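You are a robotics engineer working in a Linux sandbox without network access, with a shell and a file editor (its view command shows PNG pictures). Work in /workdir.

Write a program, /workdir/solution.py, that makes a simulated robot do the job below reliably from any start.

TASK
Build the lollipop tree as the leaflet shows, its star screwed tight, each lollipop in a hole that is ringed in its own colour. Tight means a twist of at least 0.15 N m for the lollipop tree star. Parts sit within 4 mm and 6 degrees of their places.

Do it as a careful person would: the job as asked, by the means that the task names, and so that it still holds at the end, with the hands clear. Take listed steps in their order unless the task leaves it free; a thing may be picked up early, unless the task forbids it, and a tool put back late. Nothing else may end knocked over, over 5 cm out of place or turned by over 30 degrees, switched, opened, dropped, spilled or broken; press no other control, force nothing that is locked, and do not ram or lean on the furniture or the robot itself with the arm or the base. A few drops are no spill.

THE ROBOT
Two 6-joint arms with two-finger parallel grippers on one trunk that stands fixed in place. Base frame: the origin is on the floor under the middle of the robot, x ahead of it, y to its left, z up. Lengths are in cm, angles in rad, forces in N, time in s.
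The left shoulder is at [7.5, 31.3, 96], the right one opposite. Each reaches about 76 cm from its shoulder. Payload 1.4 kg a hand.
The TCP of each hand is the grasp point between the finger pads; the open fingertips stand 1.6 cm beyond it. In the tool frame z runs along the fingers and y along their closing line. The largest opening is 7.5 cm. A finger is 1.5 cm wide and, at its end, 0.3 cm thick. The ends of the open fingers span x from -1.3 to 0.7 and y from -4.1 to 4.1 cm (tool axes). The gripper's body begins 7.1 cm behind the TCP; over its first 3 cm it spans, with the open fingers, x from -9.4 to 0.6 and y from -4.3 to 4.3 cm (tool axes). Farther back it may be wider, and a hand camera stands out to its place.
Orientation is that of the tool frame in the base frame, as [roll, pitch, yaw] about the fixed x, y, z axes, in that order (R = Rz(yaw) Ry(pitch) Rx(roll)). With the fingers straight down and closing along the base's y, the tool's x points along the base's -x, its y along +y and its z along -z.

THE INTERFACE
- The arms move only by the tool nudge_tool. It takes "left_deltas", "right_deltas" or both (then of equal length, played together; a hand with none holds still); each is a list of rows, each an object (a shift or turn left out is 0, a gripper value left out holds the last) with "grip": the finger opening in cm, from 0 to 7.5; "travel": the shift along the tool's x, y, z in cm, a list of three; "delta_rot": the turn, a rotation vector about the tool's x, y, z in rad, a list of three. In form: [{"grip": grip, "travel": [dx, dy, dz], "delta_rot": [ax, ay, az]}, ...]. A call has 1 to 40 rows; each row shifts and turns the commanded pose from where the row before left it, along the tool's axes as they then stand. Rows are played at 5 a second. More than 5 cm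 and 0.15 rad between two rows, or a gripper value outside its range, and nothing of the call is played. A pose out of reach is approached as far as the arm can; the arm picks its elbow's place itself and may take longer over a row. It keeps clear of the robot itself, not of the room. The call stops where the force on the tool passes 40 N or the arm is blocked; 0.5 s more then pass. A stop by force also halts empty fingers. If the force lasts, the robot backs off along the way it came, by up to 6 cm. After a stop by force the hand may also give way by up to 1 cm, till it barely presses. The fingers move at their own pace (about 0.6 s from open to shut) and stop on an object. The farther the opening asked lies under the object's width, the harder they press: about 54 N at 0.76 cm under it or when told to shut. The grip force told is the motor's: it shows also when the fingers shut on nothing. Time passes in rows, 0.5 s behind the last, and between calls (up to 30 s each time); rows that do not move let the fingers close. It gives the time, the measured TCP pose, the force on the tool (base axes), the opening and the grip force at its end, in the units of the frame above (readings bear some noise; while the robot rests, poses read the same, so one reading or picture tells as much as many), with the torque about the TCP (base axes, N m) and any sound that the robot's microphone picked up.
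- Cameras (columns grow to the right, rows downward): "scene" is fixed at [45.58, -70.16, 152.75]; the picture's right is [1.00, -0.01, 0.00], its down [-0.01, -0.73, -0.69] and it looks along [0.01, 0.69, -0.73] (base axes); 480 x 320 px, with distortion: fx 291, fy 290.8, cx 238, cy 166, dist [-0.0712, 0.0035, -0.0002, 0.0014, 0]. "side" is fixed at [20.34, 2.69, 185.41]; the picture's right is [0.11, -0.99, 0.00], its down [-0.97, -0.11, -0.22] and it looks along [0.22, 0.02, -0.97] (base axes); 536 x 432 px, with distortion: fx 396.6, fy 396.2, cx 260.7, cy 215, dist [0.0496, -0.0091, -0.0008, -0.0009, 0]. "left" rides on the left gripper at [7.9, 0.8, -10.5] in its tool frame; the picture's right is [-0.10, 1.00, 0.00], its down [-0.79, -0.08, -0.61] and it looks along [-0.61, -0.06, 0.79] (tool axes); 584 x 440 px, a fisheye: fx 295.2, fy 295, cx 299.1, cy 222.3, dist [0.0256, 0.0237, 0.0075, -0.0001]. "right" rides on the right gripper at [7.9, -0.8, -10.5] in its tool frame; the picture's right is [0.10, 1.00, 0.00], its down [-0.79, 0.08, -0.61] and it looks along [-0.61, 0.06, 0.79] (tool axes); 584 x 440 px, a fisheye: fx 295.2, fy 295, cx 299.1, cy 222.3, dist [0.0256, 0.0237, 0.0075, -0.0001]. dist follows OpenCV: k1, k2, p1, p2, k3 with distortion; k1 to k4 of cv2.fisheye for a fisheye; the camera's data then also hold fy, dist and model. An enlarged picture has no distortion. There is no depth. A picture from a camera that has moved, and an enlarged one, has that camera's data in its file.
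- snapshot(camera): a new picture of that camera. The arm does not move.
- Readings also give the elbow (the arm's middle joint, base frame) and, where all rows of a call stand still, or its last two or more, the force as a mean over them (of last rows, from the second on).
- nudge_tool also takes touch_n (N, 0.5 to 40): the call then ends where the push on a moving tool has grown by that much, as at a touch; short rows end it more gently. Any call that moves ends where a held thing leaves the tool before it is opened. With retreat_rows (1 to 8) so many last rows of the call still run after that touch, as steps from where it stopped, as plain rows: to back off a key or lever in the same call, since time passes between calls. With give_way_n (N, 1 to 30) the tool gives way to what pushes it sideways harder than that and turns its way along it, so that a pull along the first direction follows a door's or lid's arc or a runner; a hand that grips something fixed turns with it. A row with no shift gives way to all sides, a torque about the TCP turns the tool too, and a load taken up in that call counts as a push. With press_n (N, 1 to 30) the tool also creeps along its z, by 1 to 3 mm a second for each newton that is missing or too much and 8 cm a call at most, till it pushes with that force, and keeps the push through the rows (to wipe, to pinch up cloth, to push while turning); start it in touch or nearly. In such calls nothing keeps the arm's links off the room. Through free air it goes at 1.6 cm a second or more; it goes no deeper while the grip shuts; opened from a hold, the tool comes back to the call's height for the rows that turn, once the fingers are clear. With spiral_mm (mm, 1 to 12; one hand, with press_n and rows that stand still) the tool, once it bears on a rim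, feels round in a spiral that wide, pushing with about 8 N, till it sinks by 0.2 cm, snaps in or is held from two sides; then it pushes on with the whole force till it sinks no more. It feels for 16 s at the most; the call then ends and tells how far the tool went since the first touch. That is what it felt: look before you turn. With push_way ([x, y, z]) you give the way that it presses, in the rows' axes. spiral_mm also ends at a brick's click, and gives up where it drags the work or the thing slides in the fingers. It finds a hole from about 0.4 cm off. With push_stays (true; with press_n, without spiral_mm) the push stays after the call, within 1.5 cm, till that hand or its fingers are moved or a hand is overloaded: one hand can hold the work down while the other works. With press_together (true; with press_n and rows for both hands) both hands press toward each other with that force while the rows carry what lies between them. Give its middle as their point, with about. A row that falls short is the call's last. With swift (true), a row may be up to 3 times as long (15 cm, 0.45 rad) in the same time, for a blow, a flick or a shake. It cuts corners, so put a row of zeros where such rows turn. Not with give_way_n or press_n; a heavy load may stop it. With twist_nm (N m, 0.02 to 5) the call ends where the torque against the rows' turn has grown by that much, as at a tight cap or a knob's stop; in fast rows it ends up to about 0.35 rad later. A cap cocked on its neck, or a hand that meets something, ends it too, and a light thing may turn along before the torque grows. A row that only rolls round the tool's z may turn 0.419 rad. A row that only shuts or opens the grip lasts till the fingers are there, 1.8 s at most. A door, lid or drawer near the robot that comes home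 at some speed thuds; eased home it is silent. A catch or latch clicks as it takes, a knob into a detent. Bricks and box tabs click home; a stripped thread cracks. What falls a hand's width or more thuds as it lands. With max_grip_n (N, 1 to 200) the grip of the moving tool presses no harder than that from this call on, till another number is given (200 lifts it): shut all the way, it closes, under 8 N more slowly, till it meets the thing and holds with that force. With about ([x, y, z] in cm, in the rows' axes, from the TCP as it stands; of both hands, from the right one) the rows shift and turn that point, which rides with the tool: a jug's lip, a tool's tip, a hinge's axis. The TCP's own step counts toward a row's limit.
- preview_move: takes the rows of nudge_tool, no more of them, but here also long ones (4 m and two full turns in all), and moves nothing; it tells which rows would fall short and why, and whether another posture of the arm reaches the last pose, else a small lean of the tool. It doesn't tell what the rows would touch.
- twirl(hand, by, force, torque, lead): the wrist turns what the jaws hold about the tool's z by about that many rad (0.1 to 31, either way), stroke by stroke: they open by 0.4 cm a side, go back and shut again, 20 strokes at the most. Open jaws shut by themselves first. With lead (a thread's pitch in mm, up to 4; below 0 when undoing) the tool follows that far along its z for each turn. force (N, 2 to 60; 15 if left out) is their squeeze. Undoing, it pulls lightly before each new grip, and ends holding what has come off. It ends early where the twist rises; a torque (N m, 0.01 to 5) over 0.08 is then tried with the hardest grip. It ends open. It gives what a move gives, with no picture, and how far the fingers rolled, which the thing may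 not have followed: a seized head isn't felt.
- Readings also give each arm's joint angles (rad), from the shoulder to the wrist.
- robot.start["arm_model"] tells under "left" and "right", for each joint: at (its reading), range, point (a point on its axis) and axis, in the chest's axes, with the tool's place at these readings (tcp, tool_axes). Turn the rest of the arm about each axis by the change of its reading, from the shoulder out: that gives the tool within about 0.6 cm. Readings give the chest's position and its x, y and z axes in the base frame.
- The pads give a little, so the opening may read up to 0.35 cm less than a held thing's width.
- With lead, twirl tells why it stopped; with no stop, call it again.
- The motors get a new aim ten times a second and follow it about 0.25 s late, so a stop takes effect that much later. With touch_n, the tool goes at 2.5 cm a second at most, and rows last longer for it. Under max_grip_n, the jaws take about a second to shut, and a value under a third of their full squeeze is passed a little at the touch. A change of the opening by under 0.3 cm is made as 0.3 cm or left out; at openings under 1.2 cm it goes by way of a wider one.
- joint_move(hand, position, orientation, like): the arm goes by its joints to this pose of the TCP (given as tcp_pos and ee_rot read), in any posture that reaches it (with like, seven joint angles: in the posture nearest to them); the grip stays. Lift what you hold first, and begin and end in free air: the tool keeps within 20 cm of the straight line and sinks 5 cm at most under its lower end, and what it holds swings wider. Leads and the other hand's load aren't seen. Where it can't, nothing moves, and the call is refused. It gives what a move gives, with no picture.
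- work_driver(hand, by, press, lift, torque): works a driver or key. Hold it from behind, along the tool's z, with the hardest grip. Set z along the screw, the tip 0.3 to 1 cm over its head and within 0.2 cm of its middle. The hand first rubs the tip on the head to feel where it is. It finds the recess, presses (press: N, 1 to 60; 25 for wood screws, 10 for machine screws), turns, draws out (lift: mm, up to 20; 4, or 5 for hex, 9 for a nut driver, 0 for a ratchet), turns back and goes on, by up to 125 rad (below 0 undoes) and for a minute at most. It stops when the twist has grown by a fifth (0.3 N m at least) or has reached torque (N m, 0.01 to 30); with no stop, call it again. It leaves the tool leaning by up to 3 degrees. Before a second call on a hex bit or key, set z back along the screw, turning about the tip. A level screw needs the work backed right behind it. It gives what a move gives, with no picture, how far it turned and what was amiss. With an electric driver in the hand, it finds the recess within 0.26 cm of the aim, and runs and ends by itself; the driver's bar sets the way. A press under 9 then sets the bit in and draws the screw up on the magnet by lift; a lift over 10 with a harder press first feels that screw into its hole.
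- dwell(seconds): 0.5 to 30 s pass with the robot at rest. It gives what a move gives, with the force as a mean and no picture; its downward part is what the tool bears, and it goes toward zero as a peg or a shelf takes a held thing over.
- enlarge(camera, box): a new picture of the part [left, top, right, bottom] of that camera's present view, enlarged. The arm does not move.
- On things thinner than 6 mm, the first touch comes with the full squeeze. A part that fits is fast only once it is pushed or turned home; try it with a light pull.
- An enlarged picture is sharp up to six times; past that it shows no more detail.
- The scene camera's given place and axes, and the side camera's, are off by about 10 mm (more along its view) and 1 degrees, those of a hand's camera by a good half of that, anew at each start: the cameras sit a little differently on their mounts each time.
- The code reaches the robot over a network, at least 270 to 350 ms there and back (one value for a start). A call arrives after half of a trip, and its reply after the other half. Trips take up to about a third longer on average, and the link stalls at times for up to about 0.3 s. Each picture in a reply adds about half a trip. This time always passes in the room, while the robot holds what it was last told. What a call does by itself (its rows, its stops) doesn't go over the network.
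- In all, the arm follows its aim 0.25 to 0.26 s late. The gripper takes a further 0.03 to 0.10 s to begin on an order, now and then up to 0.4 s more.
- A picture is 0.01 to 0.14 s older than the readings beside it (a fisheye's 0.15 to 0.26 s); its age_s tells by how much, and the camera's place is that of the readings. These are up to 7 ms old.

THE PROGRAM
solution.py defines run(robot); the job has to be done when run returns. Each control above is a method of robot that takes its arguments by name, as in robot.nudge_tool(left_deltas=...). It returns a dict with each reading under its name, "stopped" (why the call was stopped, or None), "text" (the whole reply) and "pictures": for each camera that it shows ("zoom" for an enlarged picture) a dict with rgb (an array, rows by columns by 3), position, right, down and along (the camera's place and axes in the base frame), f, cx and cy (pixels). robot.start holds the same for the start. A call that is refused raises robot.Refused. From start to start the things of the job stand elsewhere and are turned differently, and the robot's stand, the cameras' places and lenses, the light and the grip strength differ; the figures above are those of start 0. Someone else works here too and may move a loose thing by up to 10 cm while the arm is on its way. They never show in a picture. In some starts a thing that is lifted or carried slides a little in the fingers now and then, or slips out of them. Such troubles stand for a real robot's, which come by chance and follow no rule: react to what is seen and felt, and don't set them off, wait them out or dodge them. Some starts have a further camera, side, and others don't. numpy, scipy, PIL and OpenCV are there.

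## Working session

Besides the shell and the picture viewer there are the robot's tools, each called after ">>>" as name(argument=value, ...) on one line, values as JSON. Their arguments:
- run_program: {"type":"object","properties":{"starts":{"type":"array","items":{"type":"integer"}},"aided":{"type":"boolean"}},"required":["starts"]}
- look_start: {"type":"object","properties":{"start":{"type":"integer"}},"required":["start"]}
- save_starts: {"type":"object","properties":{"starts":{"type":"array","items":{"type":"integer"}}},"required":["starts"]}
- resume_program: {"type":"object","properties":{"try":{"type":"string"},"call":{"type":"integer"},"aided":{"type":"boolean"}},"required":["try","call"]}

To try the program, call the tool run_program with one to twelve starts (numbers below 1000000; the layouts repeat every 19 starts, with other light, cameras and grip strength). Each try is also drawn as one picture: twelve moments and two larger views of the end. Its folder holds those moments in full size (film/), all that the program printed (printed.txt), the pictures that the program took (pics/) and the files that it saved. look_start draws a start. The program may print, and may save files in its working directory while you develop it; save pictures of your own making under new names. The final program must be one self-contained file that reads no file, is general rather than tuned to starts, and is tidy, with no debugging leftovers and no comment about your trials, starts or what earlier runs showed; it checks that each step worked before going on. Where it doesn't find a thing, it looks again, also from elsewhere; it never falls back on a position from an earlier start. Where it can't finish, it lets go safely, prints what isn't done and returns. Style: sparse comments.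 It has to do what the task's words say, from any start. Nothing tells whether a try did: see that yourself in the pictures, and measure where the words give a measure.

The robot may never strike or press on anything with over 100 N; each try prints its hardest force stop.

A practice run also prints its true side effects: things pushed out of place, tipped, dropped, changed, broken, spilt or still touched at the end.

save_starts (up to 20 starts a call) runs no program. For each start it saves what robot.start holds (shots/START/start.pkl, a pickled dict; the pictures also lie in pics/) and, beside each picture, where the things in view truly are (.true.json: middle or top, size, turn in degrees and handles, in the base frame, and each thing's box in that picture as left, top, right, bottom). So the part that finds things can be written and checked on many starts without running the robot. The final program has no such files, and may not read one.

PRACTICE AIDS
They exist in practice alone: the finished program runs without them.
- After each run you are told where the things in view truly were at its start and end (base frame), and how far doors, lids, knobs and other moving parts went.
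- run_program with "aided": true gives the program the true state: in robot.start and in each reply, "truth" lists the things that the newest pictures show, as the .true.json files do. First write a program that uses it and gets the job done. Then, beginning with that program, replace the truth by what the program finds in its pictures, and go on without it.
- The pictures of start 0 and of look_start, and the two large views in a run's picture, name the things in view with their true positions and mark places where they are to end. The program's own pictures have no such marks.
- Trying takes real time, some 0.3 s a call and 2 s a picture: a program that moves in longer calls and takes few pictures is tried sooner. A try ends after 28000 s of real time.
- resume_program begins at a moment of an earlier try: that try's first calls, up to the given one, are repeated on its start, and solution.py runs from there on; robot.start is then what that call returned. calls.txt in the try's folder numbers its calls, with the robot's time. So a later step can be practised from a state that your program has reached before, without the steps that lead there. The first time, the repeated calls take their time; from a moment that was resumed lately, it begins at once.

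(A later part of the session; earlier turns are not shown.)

```bash
cd /workdir; ls runs | tail -3; grep -E "push|opened|PUSHED|RESULT|TROUBLE|TRUTH|LEAN" runs/052_start9/log.txt | cut -c1-230
```

```text
050_start9
051_start9
052_start9
15    LEAN pink lollipop [0.83 0.8  5.92] truth ([47.1, 5.4, 89.7], 8, -114.0) 2138.9
32    LEAN pink lollipop [ 0.84 -0.27  5.92] truth ([46.7, -1.9, 89.7], 6, -73.0) 2168.6
52    LEAN pink lollipop [0.86 0.66 5.92] truth ([40.0, -0.5, 89.7], 7, 29.0) 2200.0
73    LEAN pink lollipop [-0.56 -0.62  5.92] truth ([40.1, -0.5, 89.7], 8, 25.0) 2229.5
73 push [3.25 3.25 9.6 ] from [0.83 0.8  0.  ] to [-0.16 -0.16  0.  ] -6.18 ('left', 1.7, array([-0.02, -0.55, -0.83]), array([ 0.83, -0.02,  0.55])) 2229.5
83    pushed [0.14 0.47 0.  ] hand [0.04 0.34 5.83] ([46.9, 5.2, 89.7], 4, -116.0)
85    pushed [0.14 0.11 0.  ] hand [0.05 0.01 5.84] ([47.0, 5.1, 89.7], 2, -116.0)
87    pushed [-0.12 -0.12  0.  ] hand [-0.14 -0.22  5.88] ([47.0, 4.9, 89.7], 1, -116.0)
89    opened [-0.13 -0.12  0.  ] ([47.0, 4.9, 89.7], 1, -116.0)
92    PUSHED [-0.13 -0.13  0.  ] ([47.0, 4.9, 89.7], 1, -116.0) 2261.8
92 RESULT [3.25 3.25 9.6 ] [-0.13 -0.13  0.  ] 1
92 push [ 3.25 -3.25  9.6 ] from [ 0.84 -0.27  0.  ] to [-0.16 -0.16  0.  ] -0.86 ('right', 1.7, array([ 0.25,  0.24, -0.94]), array([ 1., -0., -0.])) 2261.8
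97 push [ 3.25 -3.25  9.6 ] from [ 0.67 -0.71  0.  ] to [-0.16  0.16  0.  ] -5.79 ('right', 1.7, array([ 0.02,  0.56, -0.83]), array([ 0.83, -0.02,  0.55])) 2271.7
105    pushed [ 0.39 -0.48  0.  ] hand [ 0.21 -0.3   5.79] ([46.5, -1.8, 89.7], 6, -71.0)
107    pushed [ 0.25 -0.31  0.  ] hand [ 0.05 -0.1   5.75] ([46.5, -1.6, 89.7], 4, -71.0)
109    pushed [-0.01 -0.06  0.  ] hand [-0.19  0.09  5.79] ([46.5, -1.4, 89.7], 2, -72.0)
111    pushed [-0.07  0.13  0.  ] hand [-0.23  0.21  5.72] ([46.6, -1.3, 89.7], 0, -71.0)
113    pushed [-0.07  0.04  0.  ] hand [-0.24  0.21  5.72] ([46.6, -1.3, 89.7], 0, -71.0)
115    pushed [-0.17  0.16  0.  ] hand [-0.37  0.33  5.67] ([46.6, -1.3, 89.7], 1, -71.0)
117    opened [-0.25  0.33  0.  ] ([46.6, -1.2, 89.7], 3, -72.0)
120    PUSHED [-0.28  0.35  0.  ] ([46.6, -1.2, 89.7], 3, -72.0) 2311.4
120 RESULT [ 3.25 -3.25  9.6 ] [-0.28  0.35  0.  ] 2
120 push [-3.25  3.25  9.6 ] from [0.86 0.66 0.  ] to [-0.16 -0.16  0.  ] -5.4 ('right', 1.7, array([ 0.55, -0.07, -0.83]), array([ 0.83, -0.11,  0.55])) 2311.4
129    pushed [0.4  0.31 0.  ] hand [0.2  0.23 5.89] ([40.1, -0.5, 89.7], 8, 24.0)
131    pushed [0.09 0.2  0.  ] hand [-0.1   0.11  5.81] ([40.1, -0.5, 89.7], 8, 24.0)
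133    pushed [-0.05 -0.03  0.  ] hand [-0.17 -0.14  5.81] ([40.1, -0.5, 89.7], 8, 24.0)
135    pushed [-0.12 -0.12  0.  ] hand [-0.3  -0.17  5.83] ([40.1, -0.5, 89.7], 8, 24.0)
137    opened [-0.13 -0.16  0.  ] ([40.1, -0.5, 89.7], 8, 24.0)
140    PUSHED [-0.15 -0.17  0.  ] ([40.1, -0.5, 89.7], 8, 24.0) 2350.7
140 RESULT [-3.25  3.25  9.6 ] [-0.15 -0.17  0.  ] 1
140 push [-3.25 -3.25  9.6 ] from [-0.56 -0.62  0.  ] to [-0.65  0.16  0.  ] -1.74 ('right', 1.7, array([ 0.48, -0.3 , -0.82]), array([0.83, 0.  , 0.55])) 2350.7
147    pushed [-0.68 -0.34  0.  ] hand [-0.71 -0.35  5.68] ([40.2, -0.7, 89.7], 6, 23.0)
149    pushed [-0.68 -0.02  0.  ] hand [-0.69 -0.02  5.66] ([40.3, -0.8, 89.7], 6, 23.0)
151    pushed [-0.68  0.1   0.  ] hand [-0.67  0.11  5.66] ([40.4, -0.8, 89.7], 6, 23.0)
153    opened [-0.69  0.11  0.  ] ([40.4, -0.8, 89.7], 6, 23.0)
156    PUSHED [-0.69  0.1   0.  ] ([40.4, -0.8, 89.7], 6, 23.0) 2375.7
156 push [-3.25 -3.25  9.6 ] from [-0.69  0.1   0.  ] to [0.16 0.16 0.  ] 2.38 ('right', 3.5, array([-0.04,  0.44, -0.9 ]), array([ 0.1 , -0.96, -0.28])) 2375.7
164    pushed [-0.    0.06  0.  ] hand [-0.28 -0.04  5.42] ([40.1, -1.1, 89.7], 0, 23.0)
166    pushed [0.04 0.06 0.  ] hand [-0.28 -0.02  5.41] ([40.1, -1.1, 89.7], 0, 23.0)
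168    pushed [0.02 0.05 0.  ] hand [-0.14 -0.06  5.4 ] ([40.1, -1.1, 89.7], 0, 23.0)
170    pushed [0.12 0.08 0.  ] hand [ 0.01 -0.06  5.51] ([40.0, -1.1, 89.7], 1, 23.0)
173    PUSHED [0.63 0.12 0.  ] ([39.9, -1.3, 89.7], 6, 23.0) 2403.6
173 push [-3.25 -3.25  9.6 ] from [0.63 0.12 0.  ] to [-0.16  0.16  0.  ] -1.52 ('left', 1.7, array([ 0.6 ,  0.18, -0.78]), array([0.83, 0.  , 0.55])) 2403.6
183    pushed [0.45 0.04 0.  ] hand [0.27 0.13 5.6 ] ([39.9, -1.2, 89.7], 4, 24.0)
185    pushed [0.2  0.11 0.  ] hand [0.06 0.17 5.51] ([40.0, -1.1, 89.7], 2, 24.0)
187    pushed [-0.15  0.13  0.  ] hand [-0.33  0.24  5.49] ([40.2, -1.0, 89.7], 1, 24.0)
189    opened [-0.23  0.19  0.  ] ([40.2, -1.0, 89.7], 2, 23.0)
192    PUSHED [-0.24  0.18  0.  ] ([40.2, -1.0, 89.7], 2, 23.0) 2434.0
192 RESULT [-3.25 -3.25  9.6 ] [-0.24  0.18  0.  ] 3
192 TRUTH [([43.5, 2.0], 0), ([47.0, 5.0], 0), ([40.2, -1.0], 2), ([46.6, -0.9], 9)]
207    LEAN pink lollipop [0.8  0.8  5.92] truth ([47.0, 5.6, 89.7], 9, -116.0) 2454.4
225    LEAN pink lollipop [-0.8  -0.8   5.92] truth ([46.1, -1.4, 89.7], 9, -71.0) 2482.7
244    LEAN pink lollipop [0.87 0.68 5.92] truth ([40.7, -1.2, 89.7], 8, 22.0) 2509.4
260    LEAN pink lollipop [ 0.83 -0.69  5.92] truth ([39.7, -1.2, 89.7], 9, 22.0) 2534.3
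260 push [3.25 3.25 9.6 ] from [0.8 0.8 0. ] to [-0.16 -0.16  0.  ] -6.15 ('left', 1.7, array([-0.01, -0.55, -0.83]), array([0.83, 0.  , 0.55])) 2534.3
269    pushed [0.21 0.33 0.  ] hand [0.15 0.19 5.92] ([46.8, 5.4, 89.7], 4, -113.0)
271    pushed [0.05 0.13 0.  ] hand [0.02 0.   5.88] ([46.8, 5.2, 89.7], 2, -113.0)
273    pushed [-0.07 -0.05  0.  ] hand [-0.11 -0.15  5.88] ([46.8, 5.1, 89.7], 0, -114.0)
275    pushed [-0.2  -0.13  0.  ] hand [-0.25 -0.24  5.87] ([46.8, 5.0, 89.7], 1, -114.0)
277    opened [-0.2  -0.14  0.  ] ([46.8, 5.0, 89.7], 1, -114.0)
280    PUSHED [-0.2  -0.15  0.  ] ([46.8, 5.0, 89.7], 1, -114.0) 2566.9
280 RESULT [3.25 3.25 9.6 ] [-0.2  -0.15  0.  ] 1
280 push [ 3.25 -3.25  9.6 ] from [-0.8 -0.8  0. ] to [-0.65  0.16  0.  ] -0.47 ('left', 1.7, array([ 0.24, -0.25, -0.94]), array([ 1.,  0., -0.])) 2566.9
287    pushed [-0.73 -0.49  0.  ] hand [-0.56 -0.59  5.69] ([46.3, -1.3, 89.7], 8, -69.0)
289    pushed [-0.74 -0.19  0.  ] hand [-0.58 -0.31  5.69] ([46.4, -1.1, 89.7], 7, -69.0)
291    pushed [-0.74  0.14  0.  ] hand [-0.51 -0.05  5.79] ([46.5, -1.0, 89.7], 6, -68.0)
293    opened [-0.73  0.15  0.  ] ([46.5, -1.0, 89.7], 6, -68.0)
296    PUSHED [-0.72  0.09  0.  ] ([46.5, -1.0, 89.7], 6, -68.0) 2602.5
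296 push [ 3.25 -3.25  9.6 ] from [-0.72  0.09  0.  ] to [0.16 0.16 0.  ] 2.34 ('right', 3.5, array([ 0.36,  0.35, -0.87]), array([-0., -1.,  0.])) 2602.5
306    pushed [-0.59 -0.    0.  ] hand [-0.5   0.2   5.77] ([46.6, -1.1, 89.7], 5, -68.0)
308    pushed [-0.37 -0.    0.  ] hand [-0.3   0.33  5.99] ([46.7, -1.1, 89.7], 3, -68.0)
310    pushed [-0.09 -0.01  0.  ] hand [-0.02  0.35  6.01] ([46.8, -1.3, 89.7], 1, -68.0)
312    pushed [0.09 0.01 0.  ] hand [0.2  0.38 6.03] ([46.9, -1.3, 89.7], 0, -68.0)
314    pushed [0.14 0.01 0.  ] hand [0.25 0.37 6.02] ([46.9, -1.4, 89.7], 1, -68.0)
317    PUSHED [ 0.69 -0.17  0.  ] ([47.1, -1.5, 89.7], 6, -68.0) 2636.9
317 push [ 3.25 -3.25  9.6 ] from [ 0.69 -0.17  0.  ] to [-0.16 -0.16  0.  ] -0.82 ('right', 1.7, array([ 0.25,  0.24, -0.94]), array([ 1., -0., -0.])) 2636.9
325    pushed [ 0.33 -0.4   0.  ] hand [ 0.46 -0.1   5.49] ([46.8, -1.6, 89.7], 5, -67.0)
327    pushed [-0.09 -0.7   0.  ] hand [ 0.16 -0.04  5.47] ([46.4, -1.5, 89.7], 6, -66.0)
329    pushed [-0.14 -0.71  0.  ] hand [0.1  0.   5.48] ([46.4, -1.5, 89.7], 6, -67.0)
331    opened [-0.2 -0.7  0. ] ([46.4, -1.5, 89.7], 6, -67.0)
334    PUSHED [-0.13 -0.68  0.  ] ([46.4, -1.5, 89.7], 6, -67.0) 2666.3
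334 push [ 3.25 -3.25  9.6 ] from [-0.13 -0.68  0.  ] to [-0.16  0.16  0.  ] -1.27 ('left', 1.7, array([ 0.6 ,  0.18, -0.78]), array([0.83, 0.  , 0.55])) 2666.3
344    pushed [-0.21 -0.53  0.  ] hand [-0.18 -0.43  5.57] ([46.4, -1.4, 89.7], 5, -67.0)
346    pushed [-0.29 -0.19  0.  ] hand [-0.11 -0.17  5.58] ([46.6, -1.2, 89.7], 3, -68.0)
348    pushed [-0.36  0.08  0.  ] hand [-0.07  0.12  5.62] ([46.7, -1.1, 89.7], 2, -69.0)
350    pushed [-0.3   0.12  0.  ] hand [-0.08  0.12  5.59] ([46.7, -1.1, 89.7], 2, -69.0)
352    opened [-0.31  0.14  0.  ] ([46.7, -1.1, 89.7], 3, -69.0)
355    PUSHED [-0.36  0.11  0.  ] ([46.7, -1.1, 89.7], 3, -69.0) 2700.8
355 RESULT [ 3.25 -3.25  9.6 ] [-0.36  0.11  0.  ] 3
355 push [-3.25  3.25  9.6 ] from [0.87 0.68 0.  ] to [-0.16 -0.16  0.  ] -5.69 ('right', 1.7, array([ 0.55, -0.07, -0.83]), array([ 0.83, -0.1 ,  0.55])) 2700.8
365    pushed [0.38 0.45 0.  ] hand [0.14 0.31 5.92] ([39.7, -1.2, 89.7], 9, 22.0)
367    pushed [0.22 0.19 0.  ] hand [-0.02  0.08  5.98] ([39.7, -1.2, 89.7], 9, 22.0)
369    pushed [0.02 0.02 0.  ] hand [-0.23 -0.08  6.02] ([39.7, -1.2, 89.7], 9, 22.0)
371    pushed [-0.11 -0.09  0.  ] hand [-0.31 -0.22  6.02] ([39.7, -1.2, 89.7], 9, 22.0)
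373    pushed [-0.17 -0.11  0.  ] hand [-0.37 -0.26  6.02] ([39.7, -1.2, 89.7], 9, 22.0)
375    opened [-0.17 -0.15  0.  ] ([39.7, -1.2, 89.7], 9, 22.0)
378    PUSHED [-0.21 -0.17  0.  ] ([39.7, -1.2, 89.7], 9, 22.0) 2743.9
378 RESULT [-3.25  3.25  9.6 ] [-0.21 -0.17  0.  ] 1
378 push [-3.25 -3.25  9.6 ] from [ 0.83 -0.69  0.  ] to [0.65 0.16 0.  ] -1.94 ('right', 1.7, array([ 0.48, -0.3 , -0.82]), array([0.83, 0.  , 0.55])) 2743.9
384    pushed [ 0.72 -0.32  0.  ] hand [ 0.54 -0.28  5.74] ([39.8, -1.4, 89.7], 7, 21.0)
386    pushed [ 0.7  -0.13  0.  ] hand [ 0.59 -0.03  5.72] ([40.0, -1.5, 89.7], 6, 22.0)
388    pushed [0.7  0.11 0.  ] hand [0.52 0.17 5.73] ([40.0, -1.6, 89.7], 6, 21.0)
390    opened [0.7  0.08 0.  ] ([40.0, -1.6, 89.7], 6, 21.0)
393    PUSHED [0.66 0.1  0.  ] ([40.0, -1.6, 89.7], 6, 21.0) 2769.4
393 push [-3.25 -3.25  9.6 ] from [0.66 0.1  0.  ] to [-0.16  0.16  0.  ] -1.52 ('left', 1.7, array([ 0.6 ,  0.18, -0.78]), array([0.83, 0.  , 0.55])) 2769.4
403    pushed [0.56 0.12 0.  ] hand [0.41 0.2  5.51] ([40.1, -1.5, 89.7], 5, 22.0)
405    pushed [0.29 0.13 0.  ] hand [0.15 0.2  5.54] ([40.2, -1.4, 89.7], 3, 22.0)
407    pushed [-0.04  0.24  0.  ] hand [-0.15  0.29  5.57] ([40.4, -1.3, 89.7], 2, 23.0)
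409    pushed [-0.69  0.64  0.  ] hand [-0.28  0.22  5.62] ([40.8, -1.2, 89.7], 9, 22.0)
411    opened [-0.69  0.64  0.  ] ([40.8, -1.2, 89.7], 9, 22.0)
414    PUSHED [-0.64  0.6   0.  ] ([40.8, -1.2, 89.7], 9, 22.0) 2804.4
414 push [-3.25 -3.25  9.6 ] from [-0.64  0.6   0.  ] to [ 0.16 -0.16  0.  ] -4.27 ('right', 1.7, array([-0.  ,  0.34, -0.94]), array([1.  , 0.02, 0.01])) 2804.4
424    pushed [-0.15  0.14  0.  ] hand [-0.22  0.21  5.93] ([40.4, -1.2, 89.7], 3, 21.0)
426    pushed [ 0.11 -0.07  0.  ] hand [ 0.03 -0.07  5.82] ([40.2, -1.2, 89.7], 0, 21.0)
428    pushed [ 0.12 -0.09  0.  ] hand [ 0.03 -0.07  5.82] ([40.2, -1.2, 89.7], 0, 21.0)
430    pushed [ 0.15 -0.12  0.  ] hand [ 0.08 -0.1   5.85] ([40.1, -1.2, 89.7], 1, 21.0)
432    opened [ 0.31 -0.27  0.  ] ([40.0, -1.2, 89.7], 3, 21.0)
435    PUSHED [ 0.25 -0.26  0.  ] ([40.0, -1.2, 89.7], 3, 21.0) 2839.7
435 RESULT [-3.25 -3.25  9.6 ] [ 0.25 -0.26  0.  ] 3
435 TRUTH [([43.5, 2.0], 0), ([46.8, 5.0], 2), ([40.0, -1.2], 3), ([46.5, -1.0], 6)]
```

```bash
cd /workdir; cat dev/p8.py dev/p8a.py; cat dev/p4.py dev/p5.py
```

```text
# ---------------------------------------------------------------- joining

def radial(mouth):
    """The frame of a mouth on the tree, with x pointing away from the trunk."""
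    return pose(mouth) @ turn(Z, np.arctan2(mouth[1], mouth[0]))


class Joint:
    """Leads an arm's load to a mouth: a hole's rim or a peg's top, with z up."""

    def __init__(self, arm, mouth):
        self.arm, self.thing = arm, arm.load
        self.entry = pose(ENTRY[self.thing.kind] * Z)
        self.bias = at(arm.bias)
        self.face(mouth)

    def face(self, mouth):
        M = inv(mouth) @ self.thing.T
        yaw = np.arctan2(M[1, 0] - M[0, 1], M[0, 0] + M[1, 1])
        self.hole, self.mouth = mouth, mouth @ turn(Z, yaw - wrap(yaw, PI / 2) * (SYMMETRY[self.thing.kind] == 4))

    @property
    def tip(self):
        return at(inv(self.mouth) @ self.thing.T @ self.entry)

    def tool(self, point, tilt=0 * Z):
        return self.mouth @ pose(point) @ turn(tilt) @ inv(self.entry) @ self.arm.hold

    def move(self, point, tilt=0 * Z, speed=2.5, **options):
        self.arm.slide(pose(self.bias) @ self.tool(point, tilt), speed, **options)
        LOG('      to', np.array(point), 'tip', self.tip, 'tilt', np.degrees(rotvec(inv(self.mouth) @ self.thing.T)), 'F', self.arm.force)  #D
        return self.tip

    def trace(self, points, tilt=0 * Z):
        self.arm.slide([pose(self.bias) @ self.tool(point, tilt) for point in points], 1.5)
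        LOG('      trace', np.array(points[-1]), 'tip', self.tip, 'tilt', np.degrees(rotvec(inv(self.mouth) @ self.thing.T)), 'F', self.arm.force)  #D
        return self.tip

    def correct(self, miss, share):
        self.bias = self.bias - share * self.mouth[:3, :3] @ miss

    def hover(self, point, tilt=0 * Z, within=0.12, tries=3):
        for _ in range(tries):
            miss = self.move(point, tilt) - point
            if norm(miss[:2]) < within and abs(miss[2]) < 0.25:
                break
            self.correct(miss, 0.6)

    def drop_in(self, offset):
        """Tries to slip the load's tip in by lowering it straight."""
        for _ in range(2):
            self.hover(offset + 0.35 * Z)
            if self.move(offset - 0.75 * Z, speed=1.5)[2] < -0.38:
                return True
        return False

    def dip(self, corner):
        return np.cross(Z, unit(corner)) * (0.18 if self.thing.kind == 'trunk' else -0.15)

    def corner_in(self, corner, offset):
        """Dips one corner of a square joint in, slides it home along the diagonal and straightens up."""
        tilt = self.dip(corner)
        self.hover(offset - 0.25 * corner + 0.85 * Z, tilt, 0.15, 2)
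        self.move(offset - 0.25 * corner - 0.5 * Z, tilt, 1.5)
        self.move(offset + 0.45 * corner - 0.7 * Z, tilt, 1.2)
        self.move(offset + 0.1 * corner - 1.2 * Z, speed=1.5)
        return self.tip[2] < -0.55

    def push_home(self):
        """Pushes the load down, rocking it if it sticks."""
        depth = SUNK[self.thing.kind]
        for tilt in [0 * Z, *circle(4, 0.035), 0 * Z]:
            tip = self.move(-(depth + 0.9) * Z, tilt)
            if tip[2] < 0.4 - depth:
                self.move([*tip[:2], tip[2] - 0.2])
                return True
        return False

    @property
    def down(self):
        """The way to aim for a straight push down, as the arm yields mostly at its shoulder."""
        out = (at(self.mouth) - self.arm.shoulder) @ self.mouth[:3, :3]
        return -Z + out * [1, 1, 0] * out[2] / norm(out[:2]) ** 2

    def feel_in(self, random):
        """Presses a stick's tip into its hole; where it misses, drags it lightly across."""
        self.hover(0.3 * Z, tries=2)
        hole, path = 0 * Z, [0 * Z]
        for k in range(5):
            tip = self.trace(path + list(hole + circle(4, 0.15) + np.linspace(0.4, 1.0, 4)[:, None] * self.down))
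            if tip[2] < -0.4:
                return True
            hole, path = random.normal(0, 0.04 * k, 3) * [1, 1, 0], []
            way = unit((hole - tip) * [1, 1, 0])
            for pull in 0.4, 0.7, 1.0:
                if tip[2] > -0.2 and (hole - tip) @ way > 0.03:
                    self.correct(Z * (tip[2] > 0.1), 0.2)
                    tip = self.trace([hole + 0.3 * self.down, hole + pull * way + 0.3 * self.down])
        return False

    def sink(self):
        """Lowers a stick till it bears on its hole's bottom; beside the hole it would go deeper."""
        bottom, path = -SUNK['lollipop'] * Z, []
        for press, least in (0.9, 1.35), (1.2, 1.25):
            depth = -self.trace([*path, bottom, bottom + press * self.down])[2]
            if depth > least:
                self.trace([bottom + 0.2 * self.down])
                return depth < 2.05
            path = list(circle(4, 0.3, -2))
        return False


class Fitter(Hands):
    def marks(self, upper):
        """What can be seen of the tree's base or of its upper part, in the base's frame."""
        if not upper:
            return ring_pieces(BASE_HOLES, self.ring_colours)
        return ring_pieces(TIER_HOLES + BODY * Z, ['pink'] * 4) + [('steel', tube(0.3, ROD - 0.9, ROD, 12))]

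    def tree_view(self, arm, thing, mouth, upper, radius=9.5):
        near = np.array([points.mean(0) for _, points in self.marks(upper)])
        return self.sight(arm, thing, carry(self.base, near[norm((near - mouth)[:, :2]) < radius]), 1.5)

    def tree_in(self, view, mouth, upper, doubt=1):
        """The tree's pose as a view shows it around a mouth, and how well."""
        spread = doubt * np.array([0.25, 0.25, 0.12, 0.025, 0.025, 0.05] if upper else [0.25, 0.25, 0.12, 0.008, 0.008, 0.015])
        attempt = lambda shift: fit([view], self.marks(upper), pose(shift) @ self.base, spread, pivot=pose(mouth * [1, 1, 0]))
        first = attempt(0 * Z)
        tree, quality = first if first[1] > 0.45 else max(first, *map(attempt, circle(6, 0.7)), key=lambda result: result[1])
        LOG('   tree', carry(tree, [mouth])[0] - carry(self.base, [mouth])[0], np.degrees(rotvec(tree @ inv(self.base))), 'q', quality)  #D
        return tree, quality

    def line_up(self, joint, mouth, height, doubtful=False):
        """Hovers over a mouth, given in the base's frame, and measures both the load and the tree; gives the change at the tip."""
        arm, upper = joint.arm, mouth[2] > 0 and joint.thing.kind != 'tier'
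        point = height * Z
        if joint.thing.kind == 'lollipop':
            # The white tip shows best against the far side of the coloured ring.
            eye = at(inv(joint.mouth) @ joint.tool(point) @ arm.eye)
            behind = -0.85 * unit(eye * [1, 1, 0])
            point = behind + (eye - behind) * height / eye[2]
        joint.move(point, speed=4)
        view = self.tree_view(arm, joint.thing, mouth, upper)
        before, tip = arm.hold, joint.tip
        if not self.check_hold(arm, view) or doubtful:
            self.examine(arm, view)
        if norm(rotvec(inv(before) @ arm.hold)) > 0.2:
            raise Trouble(f'the {joint.thing.name} has turned in the hand')
        tree, quality = self.tree_in(view, mouth, upper)
        SHOT(view, 'tree', (self.marks(upper), tree), (arm.load.pieces, arm.load.T))  #D
        if quality < 0.2:
            raise Shifted('the tree is not where it was')
        joint.face(tree @ radial(mouth))
        return norm(joint.tip - tip)

    def enter(self, joint, mouth, offset, doubtful):
        """Tries once to push the load home."""
        arm, kind = joint.arm, joint.thing.kind
        lead = (ROD - SHAFT) * (kind == 'tier')
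        if self.line_up(joint, mouth, lead + 0.9, doubtful) > 0.35:
            self.line_up(joint, mouth, lead + 0.9)
        if kind == 'lollipop':
            return joint.feel_in(self.random) and joint.sink()
        if SYMMETRY[kind] == 4:
            if lead:
                joint.hover((lead + 0.5) * Z)
            corners = brick([-1, 1], [-1, 1], [0])
            tools = np.array([joint.tool(0 * Z, joint.dip(corner)) for corner in corners])
            cost = self.trial(arm, tools, [(0 * Z, 0, arm.width), (Z, 0, arm.width)], [joint.thing])
            entered = joint.corner_in(corners[np.argmin(cost + self.random.uniform(0, 0.5, 4))], offset)
        else:
            entered = joint.drop_in(offset)
        return entered and (kind == 'star' or joint.push_home())

    def seat(self, arm, mouth, T):
        """Joins the load, still held, to the tree; T is the tool's pose when it is home."""
        thing = arm.load
        self.park(self.other(arm))
        self.go(arm, arm.ik(pose(RISE[thing.kind] * Z) @ T))
        joint = Joint(arm, self.base @ radial(mouth))
        ahead = unit(at(inv(self.base @ pose(mouth)) @ T @ arm.eye) * [1, 1, 0])
        try:
            for k, offset in enumerate(0.2 * np.array([0 * Z, 0 * Z, *self.random.permutation([ahead, -ahead]), *np.cross([Z, -Z], ahead)])):
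                if self.enter(joint, mouth, offset, k % 2 and thing.kind == 'lollipop'):
                    return joint
            raise Trouble(f'the {thing.name} does not go in')
        except Trouble:
            arm.retreat(max(RISE[thing.kind] - SUNK[thing.kind] - joint.tip[2], 0.5) * Z)
            raise

    def leave(self, joint):
        """Lets go of a part that is home and sees that it stays there."""
        arm, thing = joint.arm, joint.thing
        self.let_go(arm, 0.8)
        thing.T = home = joint.mouth @ pose(-(SUNK[thing.kind] + ENTRY[thing.kind]) * Z)
        seen = self.spot(arm, thing, [], 2)
        off = thing.middle - carry(home, [MIDDLE[thing.kind] * Z])[0]
        LOG('   left', off, axis(thing.T), TRUTH(arm.robot, thing), arm.robot.clock)  #D
        if not seen or norm(off) > 1.3:
            raise Lost(thing)


# ---------------------------------------------------------------- the star

PLATE = [g for g in GRASPS['star'] if g.zone == 'plate' and g.finish < NEVER]
NOTCH = 2 * PI / NOTCHES
TIGHT = 0.27


class Turner(Fitter):
    def best_stroke(self, star):
        """Arm, grasp, its pose on the star and the number of notches for the next clockwise stroke."""
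        T = star.T @ spins(NOTCHES)[:, None] @ np.array([g.G for g in PLATE])
        stages = [(0 * Z, 0, 2.7), (0 * Z, 2.5, 4), (0 * Z, BACK, 5)]
        failed = sum(8 * np.exp(-(norm(T - F).sum(-1) / 1.5) ** 2) for F in star.failures[-3:])
        reach = sweeps(np.array([self.trial(arm, T, stages, [star]) + failed for arm in self.arms]))
        onward = reach.max((0, 2))
        onward = np.maximum(onward, np.roll(onward, NOTCHES // 2))
        options = [(n + 0.8 * min(onward[spin - n + d] for d in (-1, 0, 1)) - 2 * PLATE[k].finish, a, k, spin, n)
                   for a, k, spin in itertools.product((0, 1), range(len(PLATE)), (0, NOTCHES // 2)) for n in range(1, reach[a, spin, k] + 1)]
        if not options:
            raise Trouble('the star is out of reach')
        _, a, k, spin, n = max(options)
        return self.arms[a], PLATE[k], spins(NOTCHES)[spin] @ PLATE[k].G, n

    def stroke(self, arm, notches):
        """Turns the held star clockwise and lets it go; gives the twist beyond the arm's friction if that is tight, else 0."""
        star = arm.load
        start = pose(-0.2 * Z) @ arm.bias @ star.T
        turned, firm = 0.0, []
        while turned < notches - 0.1 and len(firm) < 6 and (len(firm) < 2 or np.mean(firm[-2:]) < TIGHT):
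            steps = turned + np.linspace(0, 0.4 if firm else min(3, notches - turned), 2 if firm else 4)[1:]
            path = arm.ik(start @ turn(Z, -steps * NOTCH) @ arm.hold)
            if leeway(path).min() < 0:
                break
            arm.play(list(path), **({} if firm else {'twist_nm': 0.18}))
            turned = steps[-1] if not arm.stopped else max(turned + 0.3, -rotvec(inv(start) @ star.T)[2] / NOTCH)
            net = arm.torque[2] - np.median(arm.idle_twist)
            firm = firm + [net] if net > 0.15 or (arm.stopped and not firm) else []
            LOG('      turn', turned * 7.5, 'w', arm.width, 'M', arm.torque[2], 'net', net) if firm else 0  #D
            if not firm:
                arm.idle_twist.append(arm.torque[2])
        self.let_go(arm, 1.8)
        twist_felt = np.mean(firm[-2:]) if len(firm) > 1 else 0
        return twist_felt if twist_felt >= TIGHT or len(firm) == 6 else 0

    def start_thread(self, arm):
        """Gives the star, which the arm holds on the rod, its first turn."""
        star, loose = arm.load, arm.width + 1.8
        T = star.T @ turn(Z, -np.arange(1, 13) * NOTCH) @ arm.hold
        self.stroke(arm, np.cumprod(self.trial(arm, T, [(0 * Z, 0, loose), (0 * Z, 5, loose)], [star]) < 4).sum())

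    def tighten(self, star):
        """Screws the star down, the hands taking turns."""
        star.failures, unseen, felt = [], 0, False
        for _ in range(40):
            arm, grasp, G, notches = self.best_stroke(star)
            self.park(self.other(arm))
            star.failures.append(star.T @ G)
            if not self.reach(arm, arm.ik(star.T @ G @ pose(-BACK * Z)), 4.0):
                continue
            unseen = 0 if self.spot(arm, star, [], 2) else unseen + 1
            if unseen == 3:
                raise Lost(star)
            if unseen:
                continue
            LOG('stroke', arm.name, notches, at(inv(self.base) @ star.T), arm.robot.clock)  #D
            down = at(inv(self.base) @ star.T)[2] < BODY + HUB + BEAD + 0.25
            arm.slide(arm.bias @ star.T @ G, 6)
            if self.close(arm, star, grasp, G, 4.0):
                star.failures, before, felt = [], felt, self.stroke(arm, notches)
                if felt and (down or before):
                    return
        raise Trouble('the star does not get tight')


# ---------------------------------------------------------------- obstacles and paths

FAR = 3.0


class Solid:
    """A box or an upright cylinder with half sizes, grown by pad."""

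    def __init__(self, T, half, pad=0.0, cylinder=False):
        self.T, self.half, self.pad, self.cylinder = T, np.array(half, float), pad, cylinder

    def moved(self, T):
        return Solid(T @ self.T, self.half, self.pad, self.cylinder)

    def distance(self, points):
        local = np.abs((points - at(self.T)) @ self.T[:3, :3])
        out = np.stack([norm(local[..., :2]), local[..., 2]], -1) - self.half[1:] if self.cylinder else local - self.half
        return norm(np.maximum(out, 0)) + np.minimum(out.max(-1), 0) - self.pad


def block(low, high):
    return Solid(pose(np.add(low, high) / 2), np.subtract(high, low) / 2)


def drum(radius, z0, z1):
    return Solid(pose((z0 + z1) / 2 * Z), (radius, radius, (z1 - z0) / 2), cylinder=True)


def post(z0, z1):
    return block((-SQUARE / 2, -SQUARE / 2, z0), (SQUARE / 2, SQUARE / 2, z1))


SOLIDS = {
    'lollipop': [Solid(pose(), (0, 0, 0), BALL), drum(STICK, -TIP, 0)],
    'trunk': [drum(1.5, 0, BODY), post(-PEG, SHAFT), drum(0.3, SHAFT, ROD)],
    'tier': [drum(6, 0, DISC), drum(1.65, 0, HUB)],
    'bead': [drum(1.4, 0, BEAD)],
< truncated lines 316-411 >
...one] * [0.15, 0.05]).min(1), [margin, 0])
                    good[good] = (self.margins(arm, q, width) > needed).all(1).reshape(-1, good.sum()).all(0)
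            return good

        if direct and free(*ends)[0]:
            return [goal]
        length = lambda a, b: np.abs(b - a).max(-1) + 0.3 * norm(b - a)
        trees = [[(0.0, [q])] for q in ends]
        for scatter in (0.2, 0.4, 0.8, 0.3, 0.6, 1.0):
            via = ends[0] + self.random.random((150, 1)) * (goal - ends[0]) + self.random.normal(0, scatter, (150, 6)) * [0.6, 0.6, 0.6, 1, 1, 1.5]
            raised = [arm.ik(pose([dx, 0, dz]) @ arm.fk(q)) for q in ends for dx in (0, -6) for dz in (4, 9, 15)]
            via = np.vstack([via, *raised, arm.rest]) if direct and scatter == 0.2 else via
            via = via[(self.clearance(arm, via, width) > margin) & (leeway(via) > 0.03)]
            via = via[np.argsort(length(ends[0], via) + length(via, goal))][:50]
            for batch in np.array_split(via, len(via) // 10 + 1) if len(via) else []:
                grown = []
                for tree in trees:
                    tips, far = np.array([path[-1] for _, path in tree]), np.array([far for far, _ in tree])
                    onward = length(tips[:, None], batch)
                    nearest = np.argmin(onward + 0.6 * far[:, None], 0)
                    grown.append({k: (far[n] + onward[n, k], tree[n][1] + [batch[k]])
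                                  for k, (n, good) in enumerate(zip(nearest, free(tips[nearest], batch))) if good})
                    tree += grown[-1].values()
                for k in sorted(set(grown[0]) & set(grown[1]), key=lambda k: grown[0][k][0] + grown[1][k][0]):
                    return grown[0][k][1][1:] + grown[1][k][1][-2::-1]
        return None

    def go(self, arm, goal, width=None):
        if not self.reach(arm, goal, width):
            raise Trouble(f'the {arm.name} arm finds no way')

    def reach(self, arm, goal, width=None, polite=True):
        """Takes the arm to joint angles, if need be after the other arm has withdrawn; False if it doesn't get there."""
        direct = True
        for attempt in range(4 * (leeway(goal) > 0)):
            path = self.route(arm, goal, width, direct)
            if path is None and attempt == 0 and polite:
                self.park(self.other(arm))
                continue
            if path is None:
                LOG('   no route', arm.name, arm.q, goal, self.clearance(arm, [arm.q, goal]))  #D
                break
            ease = path[-1] + ([arm.q, *path][-2] - path[-1]) * min(0.5, 0.05 / (np.abs([arm.q, *path][-2] - path[-1]).max() + 1e-6))
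            if arm.play([*path[:-1], ease, path[-1]], [1.0] * len(path) + [0.35], width, preview=True):
                off = norm(at(arm.T) - at(arm.fk(arm.aim)))
                LOG('   go', arm.name, len(path), at(arm.T), 'off', off) if off > 0.7 else 0  #D
                arm.aim = arm.aim + (arm.motors - arm.aim) * (1 if off > 1.2 else 0.2)
                if off < 2.5:
                    return True
            direct = False
        return False

    def park(self, arm):
        if np.abs(arm.q - arm.rest).max() > 0.1:
            self.reach(arm, arm.rest, polite=False)

    def lookouts(self, arm, targets, near, far, count=1500, width=7.5):
        """Joint angles from which the arm's camera looks down at one of the targets."""
        rays = unit(np.c_[self.random.uniform(-0.7, 1.3, count), self.random.uniform(-1.2, 1.2, count), -np.ones(count)])
        eyes = np.atleast_2d(targets)[np.arange(count) % len(np.atleast_2d(targets))] - rays * self.random.uniform(near, far, (count, 1))
        q = arm.ik(frame(eyes, rays) @ turn(Z, self.random.uniform(-PI, PI, count)) @ turn(X, -0.33) @ inv(arm.eye))
        q = q[leeway(q) > 0.06]
        return q[self.clearance(arm, q, width) > 1.6]

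    def look(self, arm):
        view = arm.snapshot()
        other = self.other(arm)
        view.others = other.body(other.q)[0]
        return view


# ---------------------------------------------------------------- getting to know the table

BASE_HEIGHT, MAT_HEIGHT, RACK_HEIGHT = 2.3, 0.9, 2.3
WANTED = {'trunk': 1, 'tier': 1, 'bead': 1, 'star': 1, 'red': 2, 'orange': 2, 'green': 2, 'blue': 2, 'purple': 2, 'pink': 4}


def base_solid(T):
    return drum(10.5, -BASE_HEIGHT, 0).moved(T)


def top_view(views, points, ayes, noes, screen=None):
    """Where the views show the first colours rather than the second, leaving out what the screening spheres hide."""
    vote = np.array([(name in ayes) - (name in noes) for name in COLOURS + ['']], np.float32)
    total = np.zeros(points.shape[:-1], np.float32)
    for view in views:
        image = vote[colours(view).astype(int)] * unhidden(view)
        for ball in [] if screen is None else screen[(screen[:, :3] - at(view.T)) @ axis(view.T) > 5]:
            cv2.circle(image, tuple(view.project(ball[:3]).astype(int).tolist()), int(view.f[0] * (ball[3] + 0.25) / norm(ball[:3] - at(view.T))), 0, -1)
        near = points[..., 2] - view.T[2, 3] < -0.5 * norm(points - at(view.T))
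        total[near] += view.sample(image, view.project(points[near])) * (-unit(points[near] - at(view.T))[:, 2] - 0.5)
    return ndimage.uniform_filter(total, 3) > 0.15


def level_grid(T, xs, ys, step):
    x, y = np.meshgrid(np.arange(*xs, step), np.arange(*ys, step), indexing='ij')
    return carry(T, np.stack([x, y, 0 * x], -1))


def rectangles(mask, points, least):
    """Pose and half sizes of the rectangle that most of each large patch's rim follows, the largest first."""
    labels, _ = ndimage.label(mask)
    step = norm(points[1, 0] - points[0, 0])
    area = step ** 2 * np.bincount(labels.ravel())[1:]
    for k in np.argsort(-area)[:(area >= least).sum()]:
        patch = ndimage.binary_fill_holes(labels == k + 1)
        rim = points[patch & ~ndimage.binary_erosion(patch)]
        middle = np.median(points[patch], axis=0)
        half = [step * np.percentile(n[n > 0], 60) / 2 for n in (patch.sum(0), patch.sum(1))]
        place = lambda x: pose(middle + [*x[:2], 0]) @ turn(Z, x[2] / 20)
        x = np.r_[0, 0, 0, half]
        for scale in (1.5, 0.25):
            x = least_squares(lambda x: np.r_[(np.abs(carry(inv(place(x)), rim))[:, :2] - x[3:]).max(1), 0.03 * x[:3]], x, loss='cauchy', f_scale=scale).x
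        yield place(x), x[3:] + step / 2


class Table(Room):
    """Finds the base, the fixtures around it and the loose parts."""
    census, base = None, pose()

    def solids(self, skip=()):
        return super().solids(skip) + [base_solid(self.base)]

    def survey(self):
        self.views = []
        level = self.arms[0].shoulder[2]
        self.fixtures = [block((18, -90, 0), (120, 90, level - 3.5))]
        for arm in self.arms:
            self.go(arm, arm.rest, 7.5)
        self.base = self.search_base(level - 19)
        self.keep_high(15.5)
        for arm in self.arms:
            self.circle_base(arm, 9)
            self.park(arm)
        self.base, rings, self.ring_colours = ring_sights(self.views)
        self.base = calibrate(self.arms, self.base, rings)
        self.keep_high(13.5)
        for arm in self.arms:
            self.cover(arm, level_grid(self.base @ pose([0, 31 * arm.side, 0]), (-17, 17), (-15, 16), 3).reshape(-1, 3), 8, self.views)
            self.park(arm)
        SAVE('survey', (self, getattr(self.arms[0].robot, 'start').get('truth')))  #D
        self.take_stock(rings)

    def keep_high(self, height):
        x, _, z = at(self.base)
        self.fixtures = [block((18, -90, 0), (120, 90, z + height)), block((x + 13, -90, 0), (120, 90, 170))]

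    @property
    def floor(self):
        return self.base[2, 3] - BASE_HEIGHT

    def take_stock(self, rings):
        for view in self.views:
            view.place()
        balls = [b for colour in SWEETS for b in [(colour, *b) for b in find_balls(self.views, colour)] if len(b[2]) > 5]
        sights = [(v, k, carry(inv(v.T), [min(round_spots(v, colour), key=lambda p: angle(p - at(v.T), ball - at(v.T)))])[0])
                  for k, (colour, ball, shown) in enumerate(balls) for v in shown]
        self.map_table()
        inset = np.array([(self.mat_size - np.abs(carry(inv(self.mat), [ball])[0, :2])).min() for _, ball, _ in balls])
        levels = np.where(np.abs(inset) > 0.7, BALL - BASE_HEIGHT - MAT_HEIGHT * (inset < 0), 99)
        self.base = calibrate(self.arms, self.base, rings, sights, levels)
        for view in self.views:
            view.place()
        self.map_table()
        for name in WANTED:
            self.things += self.find(name, self.views)[:WANTED[name]]
        self.map_racks()

    def map_table(self):
        """The mat, the table under it, the leaflet that leans behind it and the corner where the shelf stands."""
        points = level_grid(pose([*self.base[:2, 3], self.floor]), (-30, 30), (-60, 60), 0.4)
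        mat = ndimage.binary_opening(top_view(self.views, points, ['mat'], ['table', 'wood', 'white', 'brown']), iterations=2)
        labels = ndimage.label(ndimage.binary_closing(mat, np.ones((3, 7))))[0]
        mat = filled_hull(labels == np.bincount(labels.ravel())[1:].argmax() + 1)
        self.mat, self.mat_size = next(rectangles(mat, points, 0))
        x, y = self.mat_size
        solids = [block((-x, -y, -3), (x, y, 0)), block((-x - 4, -y - 3, -8), (x + 40, y + 50, -MAT_HEIGHT)),
                  block((x + 1.5, -y - 60, -70), (x + 40, -y - 3, 110)), block((x + 24, -y - 60, -70), (x + 40, y + 50, 110))]
        points = level_grid(self.mat @ pose(-MAT_HEIGHT * Z), (x, x + 10), (-y, y), 0.4)
        for T, (depth, width) in rectangles(top_view(self.views, points, ['white'], ['table', 'wood', 'mat']), points, 40):
            solids.append(block((0, -width - 1, -25), (36, width + 1, 0.5)).moved(inv(self.mat) @ T @ pose(-depth * X) @ turn(Y, -1.1)))
        self.fixtures = [s.moved(self.mat) for s in solids]

    def map_racks(self):
        trunk = np.vstack([np.zeros((0, 4))] + [spheres(t.T, FILLING['trunk']) for t in self.things if t.kind == 'trunk'])
        x, y = self.mat_size - 0.7
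        wooden = True
        for height in (0.2, RACK_HEIGHT):
            points = level_grid(self.mat @ pose(height * Z), (-x, x), (-y, y), 0.2)
            wooden &= top_view(self.views, points, ['wood', 'table', 'brown'], ['mat', 'dark', 'steel', 'white', 'yellow'], trunk)
        wooden = ndimage.binary_opening(ndimage.binary_fill_holes(wooden), np.ones((8, 8)))
        for T, half in rectangles(wooden, points, 17):
            self.fixtures.append(block([*-half, -RACK_HEIGHT], [*half, 0]).moved(T))
            LOG('   rack', at(inv(self.base) @ T), rotvec(inv(self.base) @ T)[2], 2 * half) if OFF == '2' else 0  #D

    def find(self, name, views, around=None):
        """The things of this name that the views show, on the whole table or around a point, the surest first."""
        x, y = self.mat_size
        corners = carry(self.mat, brick([-x - 6, x + 16], [-y - 5, y + 18], [-1, 10]))
        low, high = corners.min(0), corners.max(0)
        if around is not None:
            low, high = np.maximum(low, around - [16, 16, 20]), np.minimum(high, around + [16, 16, 20])
        if name in SWEETS:
            balls = sorted(find_balls(views, name), key=lambda b: -len(b[1]))
            return [lollipop_at(views, name, ball, shown, self.stick_ways(ball)) for ball, shown in balls
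                    if (low - [0, 0, 2] < ball).all() and (ball < high).all() and base_solid(self.base).distance(ball) > 0.7]
        if name == 'tier':
            return [t for t in [find_tier(views, self.floor + DISC)] if t]
        if self.census is None or self.census.views is not views:
            self.census = Census(views, low, high)
        return [t for t in [find_trunk(self.census, self.floor) if name == 'trunk' else find_small(self.census, name)] if t]

    def stick_ways(self, ball):
        ways = directions(4000)
        tips = carry(inv(self.mat), ball + TIP * ways)
        overhang = tips[:, 1] < -self.mat_size[1] - 2
        if ball[2] > self.floor + 5:
            return ways[ways[:, 2] < -0.9]
        return ways[((tips[:, 2] > -MAT_HEIGHT) | overhang) & (ways[:, 2] < 0.75)]

    def search_base(self, level):
        for x, y in (45, 0), (45, 12), (45, -12), (56, 0), (34, 0), (45, 25), (45, -25):
            for arm in self.arms:
                q = self.lookouts(arm, [x, y, level], 34, 40)
                if len(q) and self.reach(arm, q[np.argmax(-axis(arm.fk(q) @ arm.eye)[:, 2] - 0.2 * np.abs(q - arm.q).max(1))]):
                    view = self.look(arm)
                    spot = spot_base(view)
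                    if spot:
                        self.views.append(view)
                        return spot[0]
                self.park(arm)
        raise Trouble('the base is not in sight')

    def circle_base(self, arm, count):
        """Takes pictures of the base in postures that differ as much as they can."""
        self.park(self.other(arm))
        q = self.lookouts(arm, at(self.base), 24, 40, 5000)
        rings = carry(inv(arm.fk(q) @ arm.eye), carry(self.base, BASE_HOLES))
        q = q[(arm.lens.sample(unhidden(arm.lens), arm.lens.pixel(rings)) > 0.5).sum(1) >= 9]
        traits, chosen = q * [2, 1, 1, 1, 1, 0.6], [0]
        while len(chosen) < min(count + 4, len(q)):
            chosen.append(np.argmax(norm(traits[:, None] - traits[chosen]).min(1)))
        todo, spare, good = list(q[chosen[:count]]), list(q[chosen[count:]]), 0
        while todo:
            self.reach(arm, todo.pop(np.argmin(np.abs(np.array(todo) - arm.q).max(1))))
            self.views.append(self.look(arm))
            if spot_base(self.views[-1]):
                good += 1
            elif spare:
                todo.append(spare.pop(0))
        if good < 5:
            raise Trouble(f'the {arm.name} camera cannot make out the base')

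    def cover(self, arm, points, count, known, near=20):
        """Adds pictures to the known ones that show the points from new directions."""
        def worth(E):
            c = carry(inv(E), points)
            rays = unit(points - at(E)[..., None, :])
            shown = arm.lens.sample(unhidden(arm.lens), arm.lens.pixel(c)) * (c[..., 2] > 0.55 * norm(c))
            return shown * np.clip((50 - norm(c)) / 20, 0, 1) * np.clip(-2.5 * rays[..., 2] - 1, 0, 1), rays

        q = self.lookouts(arm, self.random.permutation(points), near, 40, 5000)[:400]
        gain, rays = worth(arm.fk(q) @ arm.eye)
        counted = 0
        for _ in range(min(count, len(q))):
            for view in known[counted:]:
                had, ways = worth(view.T)
                gain = gain * (1 - had * (0.4 + 0.6 * np.exp(-(angle(rays, ways) / 0.4) ** 2)))
            counted = len(known)
            best = np.argmax(gain.sum(1) / (4 + np.abs(q - arm.q).max(1)))
            gain[best] = 0
            if self.reach(arm, q[best], 7.5):
                known.append(self.look(arm))
```

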